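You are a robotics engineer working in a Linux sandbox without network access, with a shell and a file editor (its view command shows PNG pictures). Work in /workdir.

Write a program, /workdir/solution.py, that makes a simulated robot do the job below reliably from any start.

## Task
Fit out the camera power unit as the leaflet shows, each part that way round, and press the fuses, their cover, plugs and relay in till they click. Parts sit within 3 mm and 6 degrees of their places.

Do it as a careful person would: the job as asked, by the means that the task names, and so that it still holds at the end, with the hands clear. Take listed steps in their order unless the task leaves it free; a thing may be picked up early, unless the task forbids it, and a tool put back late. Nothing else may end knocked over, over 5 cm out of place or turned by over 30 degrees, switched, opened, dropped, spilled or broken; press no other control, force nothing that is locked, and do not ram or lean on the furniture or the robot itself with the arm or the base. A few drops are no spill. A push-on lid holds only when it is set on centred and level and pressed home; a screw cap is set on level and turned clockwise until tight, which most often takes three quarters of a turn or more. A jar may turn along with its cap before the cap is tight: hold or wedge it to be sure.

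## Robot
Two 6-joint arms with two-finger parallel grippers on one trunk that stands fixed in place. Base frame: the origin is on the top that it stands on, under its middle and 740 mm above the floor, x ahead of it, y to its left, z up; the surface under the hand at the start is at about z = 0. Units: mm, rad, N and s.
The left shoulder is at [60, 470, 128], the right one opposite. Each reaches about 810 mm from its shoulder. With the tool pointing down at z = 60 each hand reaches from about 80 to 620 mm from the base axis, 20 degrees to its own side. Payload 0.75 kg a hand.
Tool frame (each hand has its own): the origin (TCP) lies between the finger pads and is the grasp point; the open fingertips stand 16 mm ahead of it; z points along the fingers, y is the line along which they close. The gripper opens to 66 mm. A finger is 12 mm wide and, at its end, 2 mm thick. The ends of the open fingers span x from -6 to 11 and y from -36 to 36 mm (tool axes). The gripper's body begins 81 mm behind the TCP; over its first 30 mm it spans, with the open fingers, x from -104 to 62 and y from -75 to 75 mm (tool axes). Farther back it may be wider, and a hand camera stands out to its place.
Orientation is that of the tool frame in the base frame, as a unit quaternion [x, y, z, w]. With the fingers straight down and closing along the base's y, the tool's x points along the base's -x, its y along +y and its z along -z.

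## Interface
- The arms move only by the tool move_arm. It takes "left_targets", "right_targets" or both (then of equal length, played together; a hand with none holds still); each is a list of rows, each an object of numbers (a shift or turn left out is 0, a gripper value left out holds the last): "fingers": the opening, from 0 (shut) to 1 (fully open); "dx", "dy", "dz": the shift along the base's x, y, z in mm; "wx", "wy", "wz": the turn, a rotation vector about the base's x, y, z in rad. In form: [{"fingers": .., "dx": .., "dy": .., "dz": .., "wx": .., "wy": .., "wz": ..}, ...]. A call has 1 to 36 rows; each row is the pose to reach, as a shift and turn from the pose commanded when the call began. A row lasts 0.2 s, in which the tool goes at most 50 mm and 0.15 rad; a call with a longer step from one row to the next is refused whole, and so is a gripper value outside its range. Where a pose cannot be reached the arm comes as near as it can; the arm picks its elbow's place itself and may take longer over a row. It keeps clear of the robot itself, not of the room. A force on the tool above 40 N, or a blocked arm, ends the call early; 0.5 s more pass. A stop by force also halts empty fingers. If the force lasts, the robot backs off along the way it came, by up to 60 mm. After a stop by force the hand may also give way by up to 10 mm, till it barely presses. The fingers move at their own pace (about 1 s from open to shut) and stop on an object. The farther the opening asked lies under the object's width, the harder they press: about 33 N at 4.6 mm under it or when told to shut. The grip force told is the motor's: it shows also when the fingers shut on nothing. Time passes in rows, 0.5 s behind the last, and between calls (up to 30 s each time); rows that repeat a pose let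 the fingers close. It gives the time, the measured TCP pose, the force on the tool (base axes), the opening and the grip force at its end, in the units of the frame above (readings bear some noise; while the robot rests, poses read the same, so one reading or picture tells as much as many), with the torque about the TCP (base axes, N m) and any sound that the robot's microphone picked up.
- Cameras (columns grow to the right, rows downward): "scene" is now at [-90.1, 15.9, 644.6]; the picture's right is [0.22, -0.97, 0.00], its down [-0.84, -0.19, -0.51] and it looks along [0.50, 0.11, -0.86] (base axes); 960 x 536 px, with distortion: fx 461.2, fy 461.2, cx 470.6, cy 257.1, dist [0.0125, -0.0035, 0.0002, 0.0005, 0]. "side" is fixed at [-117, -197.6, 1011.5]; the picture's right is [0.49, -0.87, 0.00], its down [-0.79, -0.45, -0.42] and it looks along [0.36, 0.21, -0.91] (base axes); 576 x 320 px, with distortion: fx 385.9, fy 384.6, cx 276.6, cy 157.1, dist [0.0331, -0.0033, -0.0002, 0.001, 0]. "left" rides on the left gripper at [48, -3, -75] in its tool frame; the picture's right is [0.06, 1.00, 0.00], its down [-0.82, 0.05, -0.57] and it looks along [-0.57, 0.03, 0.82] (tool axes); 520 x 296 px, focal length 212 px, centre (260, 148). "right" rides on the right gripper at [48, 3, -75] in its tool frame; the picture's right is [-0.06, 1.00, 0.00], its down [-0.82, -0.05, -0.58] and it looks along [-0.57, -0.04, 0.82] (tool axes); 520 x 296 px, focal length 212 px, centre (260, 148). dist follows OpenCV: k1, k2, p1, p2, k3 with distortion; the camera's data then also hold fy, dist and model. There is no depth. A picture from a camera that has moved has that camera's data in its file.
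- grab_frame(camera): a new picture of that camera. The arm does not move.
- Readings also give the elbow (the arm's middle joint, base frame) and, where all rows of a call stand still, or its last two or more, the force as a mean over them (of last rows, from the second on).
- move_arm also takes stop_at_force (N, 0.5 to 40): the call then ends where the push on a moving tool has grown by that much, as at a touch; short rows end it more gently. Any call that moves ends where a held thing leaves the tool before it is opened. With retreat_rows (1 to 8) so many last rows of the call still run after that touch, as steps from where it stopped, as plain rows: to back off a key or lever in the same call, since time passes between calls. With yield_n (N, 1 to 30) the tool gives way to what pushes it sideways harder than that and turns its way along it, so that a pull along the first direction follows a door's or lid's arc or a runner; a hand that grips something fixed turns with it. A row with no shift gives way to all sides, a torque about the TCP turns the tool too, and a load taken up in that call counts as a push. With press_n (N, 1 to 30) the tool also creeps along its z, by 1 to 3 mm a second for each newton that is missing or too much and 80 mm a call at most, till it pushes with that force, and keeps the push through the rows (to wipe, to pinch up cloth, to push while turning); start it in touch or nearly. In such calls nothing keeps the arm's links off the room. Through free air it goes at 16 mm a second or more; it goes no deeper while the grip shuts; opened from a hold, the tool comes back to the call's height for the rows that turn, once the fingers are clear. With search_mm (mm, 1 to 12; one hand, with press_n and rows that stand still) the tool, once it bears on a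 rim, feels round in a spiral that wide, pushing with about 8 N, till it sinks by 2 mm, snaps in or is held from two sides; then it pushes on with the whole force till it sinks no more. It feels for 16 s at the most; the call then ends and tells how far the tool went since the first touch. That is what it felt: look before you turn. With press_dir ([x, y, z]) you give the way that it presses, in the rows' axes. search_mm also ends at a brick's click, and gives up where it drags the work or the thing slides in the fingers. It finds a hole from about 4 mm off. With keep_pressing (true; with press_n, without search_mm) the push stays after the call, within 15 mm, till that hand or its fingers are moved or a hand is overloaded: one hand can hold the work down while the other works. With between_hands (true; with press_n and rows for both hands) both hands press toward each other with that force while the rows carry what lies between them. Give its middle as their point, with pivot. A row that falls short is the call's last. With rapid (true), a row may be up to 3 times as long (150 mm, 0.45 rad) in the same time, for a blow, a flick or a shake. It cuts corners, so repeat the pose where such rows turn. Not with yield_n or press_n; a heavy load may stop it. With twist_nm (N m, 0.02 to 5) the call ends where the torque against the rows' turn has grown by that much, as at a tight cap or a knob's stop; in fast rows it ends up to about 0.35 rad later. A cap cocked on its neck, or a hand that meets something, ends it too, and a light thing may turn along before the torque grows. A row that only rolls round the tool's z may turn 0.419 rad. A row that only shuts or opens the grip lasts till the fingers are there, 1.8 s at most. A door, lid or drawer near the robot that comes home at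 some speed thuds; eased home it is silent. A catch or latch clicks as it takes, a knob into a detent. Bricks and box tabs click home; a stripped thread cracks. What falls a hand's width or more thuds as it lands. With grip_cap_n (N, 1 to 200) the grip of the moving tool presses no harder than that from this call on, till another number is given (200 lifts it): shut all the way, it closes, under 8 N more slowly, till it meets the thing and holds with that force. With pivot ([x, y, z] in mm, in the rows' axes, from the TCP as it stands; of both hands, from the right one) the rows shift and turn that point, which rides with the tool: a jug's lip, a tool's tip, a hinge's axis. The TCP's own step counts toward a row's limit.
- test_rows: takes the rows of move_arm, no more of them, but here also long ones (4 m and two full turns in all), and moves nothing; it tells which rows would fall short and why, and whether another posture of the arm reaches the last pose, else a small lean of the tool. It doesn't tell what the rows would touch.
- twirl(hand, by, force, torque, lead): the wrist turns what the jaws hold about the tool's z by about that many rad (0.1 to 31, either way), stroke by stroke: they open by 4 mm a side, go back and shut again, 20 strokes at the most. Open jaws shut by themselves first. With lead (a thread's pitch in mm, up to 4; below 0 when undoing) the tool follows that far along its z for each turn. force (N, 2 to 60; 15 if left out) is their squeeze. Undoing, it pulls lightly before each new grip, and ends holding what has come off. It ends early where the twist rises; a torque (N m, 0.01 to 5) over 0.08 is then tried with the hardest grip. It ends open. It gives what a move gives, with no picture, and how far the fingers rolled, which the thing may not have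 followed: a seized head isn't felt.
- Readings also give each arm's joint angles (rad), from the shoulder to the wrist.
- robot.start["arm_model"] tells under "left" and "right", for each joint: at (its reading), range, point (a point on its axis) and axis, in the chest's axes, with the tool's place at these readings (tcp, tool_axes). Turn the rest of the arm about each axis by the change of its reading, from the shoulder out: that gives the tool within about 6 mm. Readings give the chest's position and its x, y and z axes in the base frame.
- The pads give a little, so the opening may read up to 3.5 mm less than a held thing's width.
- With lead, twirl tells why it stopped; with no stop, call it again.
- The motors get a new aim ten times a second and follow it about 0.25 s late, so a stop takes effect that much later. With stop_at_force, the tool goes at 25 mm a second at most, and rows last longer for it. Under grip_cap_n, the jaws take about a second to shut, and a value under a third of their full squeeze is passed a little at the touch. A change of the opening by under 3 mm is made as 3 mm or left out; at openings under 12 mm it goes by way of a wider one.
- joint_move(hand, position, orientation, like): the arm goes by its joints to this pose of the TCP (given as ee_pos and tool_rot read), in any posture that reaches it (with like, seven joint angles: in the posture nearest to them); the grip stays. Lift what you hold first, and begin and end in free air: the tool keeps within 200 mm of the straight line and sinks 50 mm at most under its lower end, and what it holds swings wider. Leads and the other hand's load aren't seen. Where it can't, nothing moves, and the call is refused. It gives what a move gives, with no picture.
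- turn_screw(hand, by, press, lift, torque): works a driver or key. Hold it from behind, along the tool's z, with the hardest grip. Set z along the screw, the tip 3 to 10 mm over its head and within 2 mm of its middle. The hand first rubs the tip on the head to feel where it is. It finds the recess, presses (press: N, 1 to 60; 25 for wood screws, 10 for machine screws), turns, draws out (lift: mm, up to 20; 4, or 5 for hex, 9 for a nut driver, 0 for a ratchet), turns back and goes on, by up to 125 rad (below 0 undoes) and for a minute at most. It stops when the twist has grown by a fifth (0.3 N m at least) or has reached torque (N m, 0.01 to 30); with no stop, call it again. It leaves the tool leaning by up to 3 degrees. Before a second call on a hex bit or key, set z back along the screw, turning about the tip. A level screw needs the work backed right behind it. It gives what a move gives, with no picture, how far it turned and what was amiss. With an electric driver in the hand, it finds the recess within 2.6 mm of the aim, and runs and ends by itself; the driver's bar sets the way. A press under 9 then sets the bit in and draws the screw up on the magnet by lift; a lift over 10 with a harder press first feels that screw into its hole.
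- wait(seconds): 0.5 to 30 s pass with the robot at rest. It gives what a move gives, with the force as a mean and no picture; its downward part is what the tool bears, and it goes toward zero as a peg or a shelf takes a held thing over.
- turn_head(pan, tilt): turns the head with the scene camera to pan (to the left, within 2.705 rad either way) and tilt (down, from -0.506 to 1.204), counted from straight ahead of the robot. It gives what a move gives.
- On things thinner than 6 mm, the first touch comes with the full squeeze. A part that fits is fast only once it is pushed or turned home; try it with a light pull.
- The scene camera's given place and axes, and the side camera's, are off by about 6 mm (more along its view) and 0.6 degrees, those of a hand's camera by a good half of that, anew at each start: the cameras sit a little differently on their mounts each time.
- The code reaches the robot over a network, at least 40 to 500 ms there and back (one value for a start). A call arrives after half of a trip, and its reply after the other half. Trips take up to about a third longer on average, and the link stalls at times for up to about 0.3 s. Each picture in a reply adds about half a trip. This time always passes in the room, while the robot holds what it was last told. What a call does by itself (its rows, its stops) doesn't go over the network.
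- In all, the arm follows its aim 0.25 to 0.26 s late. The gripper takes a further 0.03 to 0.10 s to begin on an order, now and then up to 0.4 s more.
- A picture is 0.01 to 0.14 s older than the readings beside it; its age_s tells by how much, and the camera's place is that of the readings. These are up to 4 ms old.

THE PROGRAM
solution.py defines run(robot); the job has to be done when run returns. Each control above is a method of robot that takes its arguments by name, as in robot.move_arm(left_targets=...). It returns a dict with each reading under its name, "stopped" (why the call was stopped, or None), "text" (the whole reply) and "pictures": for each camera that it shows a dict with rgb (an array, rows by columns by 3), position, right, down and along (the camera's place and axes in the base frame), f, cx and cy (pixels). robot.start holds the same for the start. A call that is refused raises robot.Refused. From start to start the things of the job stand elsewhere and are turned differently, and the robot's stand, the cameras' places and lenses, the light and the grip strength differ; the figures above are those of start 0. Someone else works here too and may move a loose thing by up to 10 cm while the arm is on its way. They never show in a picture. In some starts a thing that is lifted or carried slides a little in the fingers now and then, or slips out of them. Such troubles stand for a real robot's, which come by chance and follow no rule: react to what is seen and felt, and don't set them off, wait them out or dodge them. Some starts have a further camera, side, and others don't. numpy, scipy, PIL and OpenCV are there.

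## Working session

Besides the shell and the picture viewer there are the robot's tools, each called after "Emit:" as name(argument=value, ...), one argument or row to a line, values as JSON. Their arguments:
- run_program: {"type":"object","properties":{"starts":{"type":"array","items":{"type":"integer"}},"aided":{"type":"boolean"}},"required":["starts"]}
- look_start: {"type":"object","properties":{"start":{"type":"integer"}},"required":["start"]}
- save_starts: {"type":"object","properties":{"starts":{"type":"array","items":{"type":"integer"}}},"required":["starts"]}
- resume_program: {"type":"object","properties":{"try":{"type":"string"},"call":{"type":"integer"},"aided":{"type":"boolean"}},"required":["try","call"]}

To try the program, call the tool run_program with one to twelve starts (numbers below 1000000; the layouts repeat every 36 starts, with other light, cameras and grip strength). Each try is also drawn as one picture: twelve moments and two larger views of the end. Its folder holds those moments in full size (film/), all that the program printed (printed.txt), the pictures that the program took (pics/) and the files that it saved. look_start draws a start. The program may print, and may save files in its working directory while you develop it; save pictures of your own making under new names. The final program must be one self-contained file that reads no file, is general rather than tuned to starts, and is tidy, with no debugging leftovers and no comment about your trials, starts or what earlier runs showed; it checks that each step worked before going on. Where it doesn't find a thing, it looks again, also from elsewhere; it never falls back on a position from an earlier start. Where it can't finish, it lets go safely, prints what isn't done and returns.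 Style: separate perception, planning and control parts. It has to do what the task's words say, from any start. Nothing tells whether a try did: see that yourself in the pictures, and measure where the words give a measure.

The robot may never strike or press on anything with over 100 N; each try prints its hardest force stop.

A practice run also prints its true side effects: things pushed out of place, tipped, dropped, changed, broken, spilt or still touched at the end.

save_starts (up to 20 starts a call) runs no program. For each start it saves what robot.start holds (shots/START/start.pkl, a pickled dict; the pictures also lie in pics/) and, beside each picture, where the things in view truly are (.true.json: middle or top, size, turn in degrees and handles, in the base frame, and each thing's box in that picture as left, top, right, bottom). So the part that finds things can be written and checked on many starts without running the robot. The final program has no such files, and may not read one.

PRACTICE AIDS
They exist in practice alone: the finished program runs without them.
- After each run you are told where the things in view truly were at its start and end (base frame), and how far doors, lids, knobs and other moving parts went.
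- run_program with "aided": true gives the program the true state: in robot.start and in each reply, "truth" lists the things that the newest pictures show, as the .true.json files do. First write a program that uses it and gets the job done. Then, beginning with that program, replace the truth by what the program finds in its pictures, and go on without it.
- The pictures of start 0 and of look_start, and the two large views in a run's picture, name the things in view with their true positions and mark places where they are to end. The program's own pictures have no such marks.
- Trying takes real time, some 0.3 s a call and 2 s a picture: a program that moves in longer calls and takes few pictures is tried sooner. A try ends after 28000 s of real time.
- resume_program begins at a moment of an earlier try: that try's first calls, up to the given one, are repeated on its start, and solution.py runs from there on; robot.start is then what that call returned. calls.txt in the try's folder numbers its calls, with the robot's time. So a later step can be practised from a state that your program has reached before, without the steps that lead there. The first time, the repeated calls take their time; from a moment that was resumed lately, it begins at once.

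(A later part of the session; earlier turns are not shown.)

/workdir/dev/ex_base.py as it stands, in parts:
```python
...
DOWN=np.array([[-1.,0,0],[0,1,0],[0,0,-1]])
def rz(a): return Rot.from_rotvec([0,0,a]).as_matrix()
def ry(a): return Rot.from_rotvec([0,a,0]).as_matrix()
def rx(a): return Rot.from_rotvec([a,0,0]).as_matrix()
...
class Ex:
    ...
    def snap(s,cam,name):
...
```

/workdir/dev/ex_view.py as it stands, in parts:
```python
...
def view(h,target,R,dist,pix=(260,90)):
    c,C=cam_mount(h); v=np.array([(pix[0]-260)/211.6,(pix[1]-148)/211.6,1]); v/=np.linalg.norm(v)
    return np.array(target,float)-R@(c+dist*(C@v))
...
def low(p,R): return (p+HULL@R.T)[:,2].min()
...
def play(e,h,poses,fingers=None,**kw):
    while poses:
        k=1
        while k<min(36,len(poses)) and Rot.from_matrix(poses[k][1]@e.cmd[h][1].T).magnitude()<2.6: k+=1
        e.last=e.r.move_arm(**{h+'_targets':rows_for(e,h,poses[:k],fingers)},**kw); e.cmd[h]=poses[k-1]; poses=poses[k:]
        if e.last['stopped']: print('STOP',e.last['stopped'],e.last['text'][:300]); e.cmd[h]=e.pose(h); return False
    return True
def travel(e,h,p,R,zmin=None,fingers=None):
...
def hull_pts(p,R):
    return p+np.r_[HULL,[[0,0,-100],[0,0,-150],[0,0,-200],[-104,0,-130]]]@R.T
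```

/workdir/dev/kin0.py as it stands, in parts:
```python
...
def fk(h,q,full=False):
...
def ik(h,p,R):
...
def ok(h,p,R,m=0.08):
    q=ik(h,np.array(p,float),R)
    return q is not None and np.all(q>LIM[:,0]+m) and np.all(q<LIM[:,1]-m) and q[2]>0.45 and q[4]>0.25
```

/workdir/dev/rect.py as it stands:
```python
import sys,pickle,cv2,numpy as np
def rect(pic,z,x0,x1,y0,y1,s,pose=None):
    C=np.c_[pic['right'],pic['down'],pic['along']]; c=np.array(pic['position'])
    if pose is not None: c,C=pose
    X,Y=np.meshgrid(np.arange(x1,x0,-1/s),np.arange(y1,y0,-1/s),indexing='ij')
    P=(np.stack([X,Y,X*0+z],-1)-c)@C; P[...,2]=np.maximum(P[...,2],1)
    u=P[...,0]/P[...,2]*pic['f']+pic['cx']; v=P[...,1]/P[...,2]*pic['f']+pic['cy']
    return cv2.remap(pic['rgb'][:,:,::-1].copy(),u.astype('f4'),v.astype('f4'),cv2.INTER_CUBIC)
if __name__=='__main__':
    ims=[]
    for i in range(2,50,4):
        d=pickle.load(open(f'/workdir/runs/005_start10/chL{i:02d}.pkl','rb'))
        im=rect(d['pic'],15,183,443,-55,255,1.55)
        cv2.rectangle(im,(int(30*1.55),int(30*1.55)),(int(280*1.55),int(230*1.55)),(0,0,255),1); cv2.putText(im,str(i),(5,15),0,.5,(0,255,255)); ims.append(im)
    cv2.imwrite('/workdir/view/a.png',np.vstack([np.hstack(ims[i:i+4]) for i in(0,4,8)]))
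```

```bash
cd /workdir; sed -i "s/^            print('go'.*$//; s/^        print('snap'.*$//" dev/ex_base.py; cat > dev/ex4.py <<'E'
def run(robot):
    e=Ex(robot); log=[]; out=open('log.txt','w')
    def rec(kind,h): log.append((kind,h,e.cmd[h],{k:v for k,v in e.last.items() if k!='pictures'}))
    def jm(h,p,R):
        e.last=robot.joint_move(hand=h,position=list(map(float,p)),orientation=list(map(float,Rot.from_matrix(R).as_quat()))); e.cmd[h]=(np.array(p,float),R); rec('jm',h); print(e.last['text'][:150],file=out)
    jm('right',[330,-330,200],rz(.3)@DOWN); jm('left',[330,330,200],rz(-.3)@DOWN)
    rng=np.random.default_rng(0)
    for h,g in(('left',1),('right',-1)):
        if g<0: travel(e,'left',[330,380,200],rz(-.3)@DOWN)
        views=[]
        while len(views)<14:
            t=np.array([rng.uniform(250,370),rng.uniform(30,170) if g>0 else rng.uniform(0,90),10]); yaw=g*rng.uniform(-170,70); tilt=rng.uniform(-35,35); side=rng.uniform(-25,25)
            R=rz(yaw*D)@rx(side*D)@ry(tilt*D)@DOWN
            p=view(h,t,R,rng.choice([150,170,220]),(260,110)); H=hull_pts(p,R)
            if ok(h,p,R,.2) and low(p,R)>62 and H[:,0].max()<500 and np.hypot(H[:,0],H[:,1]).min()>130 and p[1]<230 and ik(h,p,R)[1]>-.15 and ik(h,p,R)[4]>.5: views.append((ik(h,p,R)[5],p,R))
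        views.sort(key=lambda v:-v[0])
        for i,(yaw,p,R) in enumerate(views):
            travel(e,h,p,R,zmin=60); rec('view',h); e.snap(h,f'ch_{h}{i:02d}')
        travel(e,h,[180,g*140,110],rz(-g*1.9)@DOWN,zmin=60)
        for f in(1,.8,.6,.45,.3,.15,0):
            play(e,h,[e.cmd[h]]*2,fingers=f); rec('fing',h); e.snap(h,f'fing_{h}{int(f*100):03d}')
        play(e,h,[e.cmd[h]],fingers=1)
        if g>0:
            q=ik(h,np.array([290,130,100.]),rz(-1)@DOWN); travel(e,h,*fk(h,q)); rec('move',h)
            for k in range(24):
                qq=q+rng.choice([-1,1],6)*rng.uniform(0,.045,6)*(k%3>0); play(e,h,[fk(h,qq)]*(1+k%2*2)); rec('step',h)
                if k%4==1: e.last=robot.wait(seconds=3); rec('wait',h)
    travel(e,'right',[330,-90,130],DOWN)
    for nm,R in(('a',DOWN),('b',rz(np.pi/2)@DOWN),('c',rz(np.pi)@DOWN)):
        travel(e,'right',[330,-90,130],R); RL=rz(-np.pi/2)@ry(-55*D)@DOWN
        travel(e,'left',view('left',[330,-90,175],RL,225,(260,105)),RL); rec('grip','left'); e.snap('left','grip_'+nm)
    travel(e,'left',[330,330,200],rz(-.3)@DOWN)
    e.last=robot.move_arm(left_targets=[dict(dx=45.*i) for i in range(1,9)]); print(e.last['stopped'],e.last['text'][:500],file=out)
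    print(robot.test_rows(left_targets=[dict(dx=145.*i) for i in range(1,3)]),file=out)
    pickle.dump(log,open('log.pkl','wb')); out.close()
E
sed -i "s/print('STOP',e.last\['stopped'\],e.last\['text'\]\[:300\])/print('STOP',e.last['stopped'][:100])/" dev/ex_view.py
sed -i "s/e.last=robot.move_arm(left_targets=\[dict(dx=45.\*i) for i in range(1,9)\])/e.last=robot.move_arm(left_targets=[dict(dz=45.*i) for i in range(1,9)])/" dev/ex4.py
cat dev/ex_base.py dev/kin0.py dev/ex_view.py dev/ex4.py > solution.py
cat > dev/an3.py <<'E'
import sys,pickle,cv2,numpy as np
sys.path.insert(0,'/workdir/dev')
from rect import rect
ims=[]
for s in (0,2,4,5,21,28,31,33,35):
    st=pickle.load(open(f'/workdir/shots/{s}/start.pkl','rb')); im=rect(st['pictures']['scene'],0,-150,750,-500,850,.47)
    for y in range(-400,900,100): cv2.line(im,(int((850-y)*.47),0),(int((850-y)*.47),430),(0,0,255) if y%500==100 else (255,200,0),1)
    for x in range(0,800,100): cv2.line(im,(0,int((750-x)*.47)),(700,int((750-x)*.47)),(0,0,255) if x==300 else (255,200,0),1)
    cv2.putText(im,str(s),(5,20),0,.7,(0,255,255),2); ims.append(im)
cv2.imwrite('/workdir/view/a.png',np.vstack([np.hstack(ims[i:i+3]) for i in(0,3,6)]))
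E
python3 dev/an3.py
```

```text
(no output)
```

View /workdir/view/a.png

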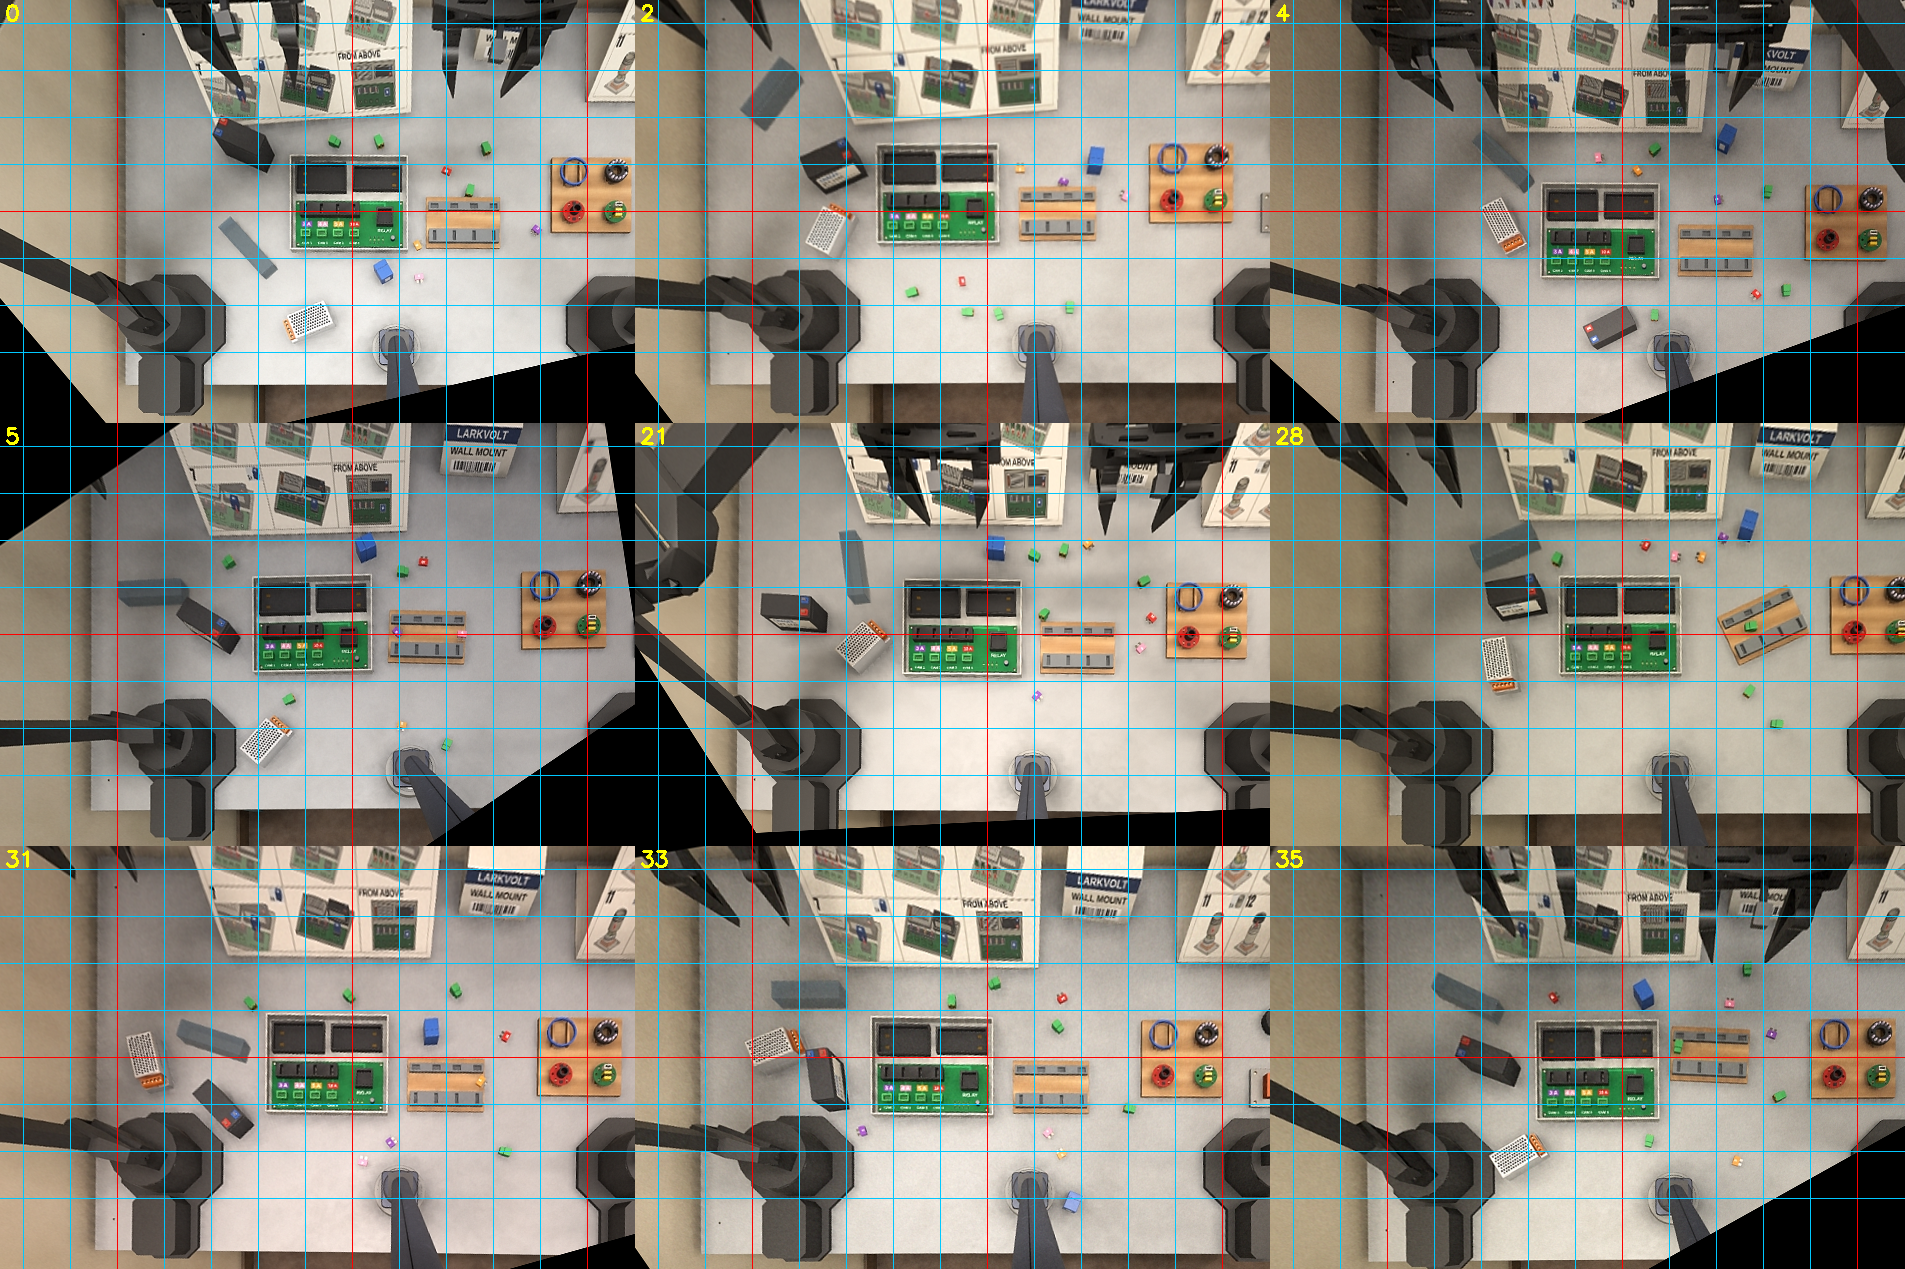

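Emit:
run_program(
  starts=[9,11,15,16,19,22],
)

```text
start 9: the program ran to its end; ended at 208 s after 135 calls; force stops 0; side effects: none; picture: runs/007_start9/film.png
truly, at the start (base frame, mm): supply module middle [132.0, 272.0, 17.0], turned -74.0 degrees; backup battery middle [378.0, 333.0, 26.0], turned -180.0 degrees; purple fuse middle [373.0, -152.0, 3.0], turned -23.0 degrees; pink fuse middle [156.0, -173.0, 3.0], turned -95.0 degrees; orange fuse middle [490.0, -10.0, 3.0], turned 116.0 degrees; red fuse middle [135.0, -241.0, 3.0], turned 64.0 degrees; output plug middle [100.0, -82.0, 6.0], turned 68.0 degrees; output plug middle [116.0, -168.0, 6.0], turned 129.0 degrees; output plug middle [418.0, -96.0, 6.0], turned 22.0 degrees; output plug middle [370.0, -64.0, 6.0], turned 119.0 degrees; blue relay middle [340.0, -300.0, 14.0], turned 82.0 degrees; fuse cover middle [474.0, 144.0, 14.0], turned 71.0 degrees; power unit chassis middle [313.0, 100.0, 11.0], turned -90.0 degrees; fuse stand middle [278.0, -145.0, 8.0], turned -90.0 degrees; leaflet middle [631.0, 93.0, 133.0], turned -89.0 degrees; sensor board middle [296.0, -376.0, 23.0], turned -90.0 degrees
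truly, at the end (base frame, mm): supply module middle [132.0, 272.0, 17.0], turned -74.0 degrees; backup battery middle [378.0, 333.0, 26.0], turned -180.0 degrees; purple fuse middle [373.0, -152.0, 3.0], turned -23.0 degrees; pink fuse middle [156.0, -173.0, 3.0], turned -95.0 degrees; orange fuse middle [490.0, -10.0, 3.0], turned 116.0 degrees; red fuse middle [135.0, -241.0, 3.0], turned 64.0 degrees; output plug middle [100.0, -82.0, 6.0], turned 68.0 degrees; output plug middle [116.0, -168.0, 6.0], turned 129.0 degrees; output plug middle [418.0, -96.0, 6.0], turned 22.0 degrees; output plug middle [370.0, -64.0, 6.0], turned 119.0 degrees; blue relay middle [340.0, -300.0, 14.0], turned 82.0 degrees; fuse cover middle [474.0, 144.0, 14.0], turned 71.0 degrees; fuse stand middle [278.0, -145.0, 8.0], turned -90.0 degrees; power unit chassis middle [313.0, 100.0, 11.0], turned -90.0 degrees; sensor board middle [296.0, -376.0, 23.0], turned -90.0 degrees; sealing ring middle [380.0, -376.0, 18.0], turned -90.0 degrees

start 11: the program ran to its end; ended at 159 s after 135 calls; force stops 0; side effects: none; picture: runs/007_start11/film.png
truly, at the start (base frame, mm): supply module middle [233.0, 350.0, 17.0], turned -120.0 degrees; backup battery middle [134.0, 157.0, 26.0], turned -129.0 degrees; purple fuse middle [87.0, 21.0, 3.0], turned 41.0 degrees; pink fuse middle [472.0, -4.0, 3.0], turned 114.0 degrees; orange fuse middle [277.0, -186.0, 9.0], turned -155.0 degrees; red fuse middle [399.0, -217.0, 3.0], turned -33.0 degrees; output plug middle [168.0, 7.0, 6.0], turned -111.0 degrees; output plug middle [74.0, -129.0, 6.0], turned 19.0 degrees; output plug middle [175.0, -96.0, 6.0], turned -123.0 degrees; output plug middle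 [444.0, -59.0, 6.0], turned 20.0 degrees; blue relay middle [278.0, -282.0, 14.0], turned -146.0 degrees; fuse cover middle [540.0, 360.0, 14.0], turned 163.0 degrees; fuse stand middle [278.0, -145.0, 8.0], turned -90.0 degrees; power unit chassis middle [313.0, 100.0, 11.0], turned -90.0 degrees; leaflet middle [613.0, 93.0, 133.0], turned -92.0 degrees; sealing ring middle [380.0, -376.0, 18.0], turned -90.0 degrees
truly, at the end (base frame, mm): supply module middle [233.0, 350.0, 17.0], turned -120.0 degrees; backup battery middle [134.0, 157.0, 26.0], turned -129.0 degrees; purple fuse middle [87.0, 21.0, 3.0], turned 41.0 degrees; pink fuse middle [472.0, -4.0, 3.0], turned 114.0 degrees; orange fuse middle [277.0, -186.0, 9.0], turned -155.0 degrees; red fuse middle [399.0, -217.0, 3.0], turned -33.0 degrees; output plug middle [168.0, 7.0, 6.0], turned -111.0 degrees; output plug middle [74.0, -129.0, 6.0], turned 19.0 degrees; output plug middle [175.0, -96.0, 6.0], turned -123.0 degrees; output plug middle [444.0, -59.0, 6.0], turned 20.0 degrees; blue relay middle [278.0, -282.0, 14.0], turned -146.0 degrees; fuse cover middle [540.0, 360.0, 14.0], turned 163.0 degrees; fuse stand middle [278.0, -145.0, 8.0], turned -90.0 degrees; power unit chassis middle [313.0, 100.0, 11.0], turned -90.0 degrees; sensor board middle [296.0, -376.0, 23.0], turned -90.0 degrees; sealing ring middle [380.0, -376.0, 18.0], turned -90.0 degrees

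start 15: the program ran to its end; ended at 164 s after 135 calls; force stops 0; side effects: none; picture: runs/007_start15/film.png
truly, at the start (base frame, mm): supply module middle [392.0, 313.0, 17.0], turned -107.0 degrees; backup battery middle [265.0, 296.0, 26.0], turned 91.0 degrees; purple fuse middle [480.0, -26.0, 3.0], turned 179.0 degrees; pink fuse middle [174.0, 83.0, 3.0], turned 146.0 degrees; orange fuse middle [365.0, -190.0, 3.0], turned 61.0 degrees; red fuse middle [127.0, 6.0, 3.0], turned -63.0 degrees; output plug middle [395.0, -78.0, 6.0], turned 174.0 degrees; output plug middle [115.0, -127.0, 6.0], turned 129.0 degrees; output plug middle [171.0, -44.0, 6.0], turned 79.0 degrees; output plug middle [469.0, 26.0, 6.0], turned 155.0 degrees; blue relay middle [180.0, -258.0, 14.0], turned -27.0 degrees; fuse cover middle [379.0, 413.0, 14.0], turned 171.0 degrees; fuse stand middle [278.0, -145.0, 8.0], turned -90.0 degrees; power unit chassis middle [313.0, 100.0, 11.0], turned -90.0 degrees; leaflet middle [614.0, 86.0, 133.0], turned -88.0 degrees; sensor board middle [296.0, -376.0, 23.0], turned -90.0 degrees
truly, at the end (base frame, mm): supply module middle [392.0, 313.0, 17.0], turned -107.0 degrees; backup battery middle [265.0, 296.0, 26.0], turned 91.0 degrees; purple fuse middle [480.0, -26.0, 3.0], turned 179.0 degrees; pink fuse middle [174.0, 83.0, 3.0], turned 146.0 degrees; orange fuse middle [365.0, -190.0, 3.0], turned 61.0 degrees; red fuse middle [127.0, 6.0, 3.0], turned -63.0 degrees; output plug middle [395.0, -78.0, 6.0], turned 174.0 degrees; output plug middle [115.0, -127.0, 6.0], turned 129.0 degrees; output plug middle [171.0, -44.0, 6.0], turned 79.0 degrees; output plug middle [469.0, 26.0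, 6.0], turned 155.0 degrees; blue relay middle [180.0, -258.0, 14.0], turned -27.0 degrees; fuse cover middle [379.0, 413.0, 14.0], turned 171.0 degrees; fuse stand middle [278.0, -145.0, 8.0], turned -90.0 degrees; power unit chassis middle [313.0, 100.0, 11.0], turned -90.0 degrees; sensor board middle [296.0, -376.0, 23.0], turned -90.0 degrees; sealing ring middle [380.0, -376.0, 18.0], turned -90.0 degrees

start 16: the program ran to its end; ended at 150 s after 135 calls; force stops 0; side effects: none; picture: runs/007_start16/film.png
truly, at the start (base frame, mm): supply module middle [256.0, 421.0, 17.0], turned 44.0 degrees; backup battery middle [306.0, 285.0, 26.0], turned -174.0 degrees; purple fuse middle [448.0, 52.0, 3.0], turned -152.0 degrees; pink fuse middle [447.0, 274.0, 3.0], turned 144.0 degrees; orange fuse middle [171.0, -63.0, 3.0], turned 84.0 degrees; red fuse middle [373.0, -127.0, 3.0], turned -26.0 degrees; output plug middle [475.0, -151.0, 6.0], turned -141.0 degrees; output plug middle [79.0, 6.0, 6.0], turned 113.0 degrees; output plug middle [158.0, 56.0, 6.0], turned -144.0 degrees; output plug middle [410.0, -144.0, 6.0], turned 172.0 degrees; blue relay middle [132.0, -11.0, 14.0], turned -111.0 degrees; fuse cover middle [430.0, 423.0, 14.0], turned -56.0 degrees; fuse stand middle [278.0, -145.0, 8.0], turned -90.0 degrees; power unit chassis middle [313.0, 100.0, 11.0], turned -90.0 degrees; leaflet middle [606.0, 156.0, 133.0], turned -91.0 degrees; sealing ring middle [380.0, -376.0, 18.0], turned -90.0 degrees
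truly, at the end (base frame, mm): supply module middle [256.0, 421.0, 17.0], turned 44.0 degrees; backup battery middle [306.0, 285.0, 26.0], turned -174.0 degrees; purple fuse middle [448.0, 52.0, 3.0], turned -152.0 degrees; pink fuse middle [447.0, 274.0, 3.0], turned 144.0 degrees; orange fuse middle [171.0, -63.0, 3.0], turned 84.0 degrees; red fuse middle [373.0, -127.0, 3.0], turned -26.0 degrees; output plug middle [475.0, -151.0, 6.0], turned -141.0 degrees; output plug middle [79.0, 6.0, 6.0], turned 113.0 degrees; output plug middle [158.0, 56.0, 6.0], turned -144.0 degrees; output plug middle [410.0, -144.0, 6.0], turned 172.0 degrees; blue relay middle [132.0, -11.0, 14.0], turned -111.0 degrees; fuse cover middle [430.0, 423.0, 14.0], turned -56.0 degrees; fuse stand middle [278.0, -145.0, 8.0], turned -90.0 degrees; power unit chassis middle [313.0, 100.0, 11.0], turned -90.0 degrees; sensor board middle [296.0, -376.0, 23.0], turned -90.0 degrees; sealing ring middle [380.0, -376.0, 18.0], turned -90.0 degrees

start 19: the program ran to its end; ended at 191 s after 135 calls; force stops 0; side effects: none; picture: runs/007_start19/film.png
truly, at the start (base frame, mm): supply module middle [296.0, 392.0, 17.0], turned 79.0 degrees; backup battery middle [434.0, 283.0, 26.0], turned -168.0 degrees; purple fuse middle [281.0, -258.0, 3.0], turned 71.0 degrees; pink fuse middle [388.0, -169.0, 3.0], turned 134.0 degrees; orange fuse middle [261.0, -303.0, 3.0], turned -40.0 degrees; red fuse middle [146.0, -68.0, 3.0], turned 25.0 degrees; output plug middle [171.0, 188.0, 6.0], turned 14.0 degrees; output plug middle [109.0, -195.0, 6.0], turned 31.0 degrees; output plug middle [173.0, 13.0, 6.0], turned -95.0 degrees; output plug middle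 [149.0, 49.0, 6.0], turned -114.0 degrees; blue relay middle [476.0, 143.0, 14.0], turned -67.0 degrees; fuse cover middle [476.0, 433.0, 14.0], turned 97.0 degrees; fuse stand middle [278.0, -145.0, 8.0], turned -90.0 degrees; power unit chassis middle [313.0, 100.0, 11.0], turned -90.0 degrees; leaflet middle [637.0, 100.0, 133.0], turned -90.0 degrees; sensor board middle [296.0, -376.0, 23.0], turned -90.0 degrees
truly, at the end (base frame, mm): supply module middle [296.0, 392.0, 17.0], turned 79.0 degrees; backup battery middle [434.0, 283.0, 26.0], turned -168.0 degrees; purple fuse middle [281.0, -258.0, 3.0], turned 71.0 degrees; pink fuse middle [388.0, -169.0, 3.0], turned 134.0 degrees; orange fuse middle [261.0, -303.0, 3.0], turned -40.0 degrees; red fuse middle [146.0, -68.0, 3.0], turned 25.0 degrees; output plug middle [171.0, 188.0, 6.0], turned 14.0 degrees; output plug middle [109.0, -195.0, 6.0], turned 31.0 degrees; output plug middle [173.0, 13.0, 6.0], turned -95.0 degrees; output plug middle [149.0, 49.0, 6.0], turned -114.0 degrees; blue relay middle [476.0, 143.0, 14.0], turned -67.0 degrees; fuse cover middle [476.0, 433.0, 14.0], turned 97.0 degrees; fuse stand middle [278.0, -145.0, 8.0], turned -90.0 degrees; power unit chassis middle [313.0, 100.0, 11.0], turned -90.0 degrees; sensor board middle [296.0, -376.0, 23.0], turned -90.0 degrees; sealing ring middle [380.0, -376.0, 18.0], turned -90.0 degrees

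start 22: the program ran to its end; ended at 175 s after 135 calls; force stops 0; side effects: none; picture: runs/007_start22/film.png
truly, at the start (base frame, mm): supply module middle [208.0, 314.0, 17.0], turned 132.0 degrees; backup battery middle [368.0, 365.0, 26.0], turned 5.0 degrees; purple fuse middle [491.0, -64.0, 3.0], turned 154.0 degrees; pink fuse middle [73.0, -53.0, 3.0], turned 128.0 degrees; orange fuse middle [180.0, -191.0, 3.0], turned 99.0 degrees; red fuse middle [178.0, -75.0, 3.0], turned 111.0 degrees; output plug middle [168.0, 15.0, 6.0], turned 75.0 degrees; output plug middle [475.0, 142.0, 6.0], turned -91.0 degrees; output plug middle [398.0, -117.0, 6.0], turned -71.0 degrees; output plug middle [482.0, -11.0, 6.0], turned -119.0 degrees; blue relay middle [475.0, -192.0, 14.0], turned -48.0 degrees; fuse cover middle [434.0, 284.0, 14.0], turned 164.0 degrees; fuse stand middle [278.0, -145.0, 8.0], turned -90.0 degrees; power unit chassis middle [313.0, 100.0, 11.0], turned -90.0 degrees; leaflet middle [624.0, 66.0, 133.0], turned -90.0 degrees; sealing ring middle [380.0, -376.0, 18.0], turned -90.0 degrees
truly, at the end (base frame, mm): supply module middle [208.0, 314.0, 17.0], turned 132.0 degrees; backup battery middle [368.0, 365.0, 26.0], turned 5.0 degrees; pink fuse middle [73.0, -53.0, 3.0], turned 128.0 degrees; orange fuse middle [180.0, -191.0, 3.0], turned 99.0 degrees; red fuse middle [178.0, -75.0, 3.0], turned 111.0 degrees; output plug middle [168.0, 15.0, 6.0], turned 75.0 degrees; output plug middle [475.0, 142.0, 6.0], turned -91.0 degrees; output plug middle [398.0, -117.0, 6.0], turned -71.0 degrees; output plug middle [482.0, -11.0, 6.0], turned -119.0 degrees; blue relay middle [475.0, -192.0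, 14.0], turned -48.0 degrees; fuse cover middle [434.0, 284.0, 14.0], turned 164.0 degrees; fuse stand middle [278.0, -145.0, 8.0], turned -90.0 degrees; power unit chassis middle [313.0, 100.0, 11.0], turned -90.0 degrees; sensor board middle [296.0, -376.0, 23.0], turned -90.0 degrees; sealing ring middle [380.0, -376.0, 18.0], turned -90.0 degrees; leaflet middle [624.0, 66.0, 133.0], turned -90.0 degrees
```

```bash
cd /workdir/runs/007_start11; grep -v '^left_\|^right_\|^clock' log.txt | cut -c1-700; python3 ../../dev/mont.py grip_a.png grip_b.png grip_c.png fing_left100.png fing_left030.png fing_left000.png -c 2 -s 1.85
```

```text
None clock: 158.8
left hand out of reach, approached as far as the arm can: row 5 (row 5: joint 5 at its end (1 is at the shoulder); short by 21.0 mm and 0.0 rad)
{'stopped': None, 'text': 'left hand would fall short: row 1, 2 (row 1: joint 5 at its end (1 is at the shoulder); short by 133.0 mm and 0.0 rad; no clear posture reaches the last pose from here)', 'left hand would fall short': 'row 1, 2 (row 1: joint 5 at its end (1 is at the shoulder); short by 133.0 mm and 0.0 rad; no clear posture reaches the last pose from here)', 'pictures': {}}
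```

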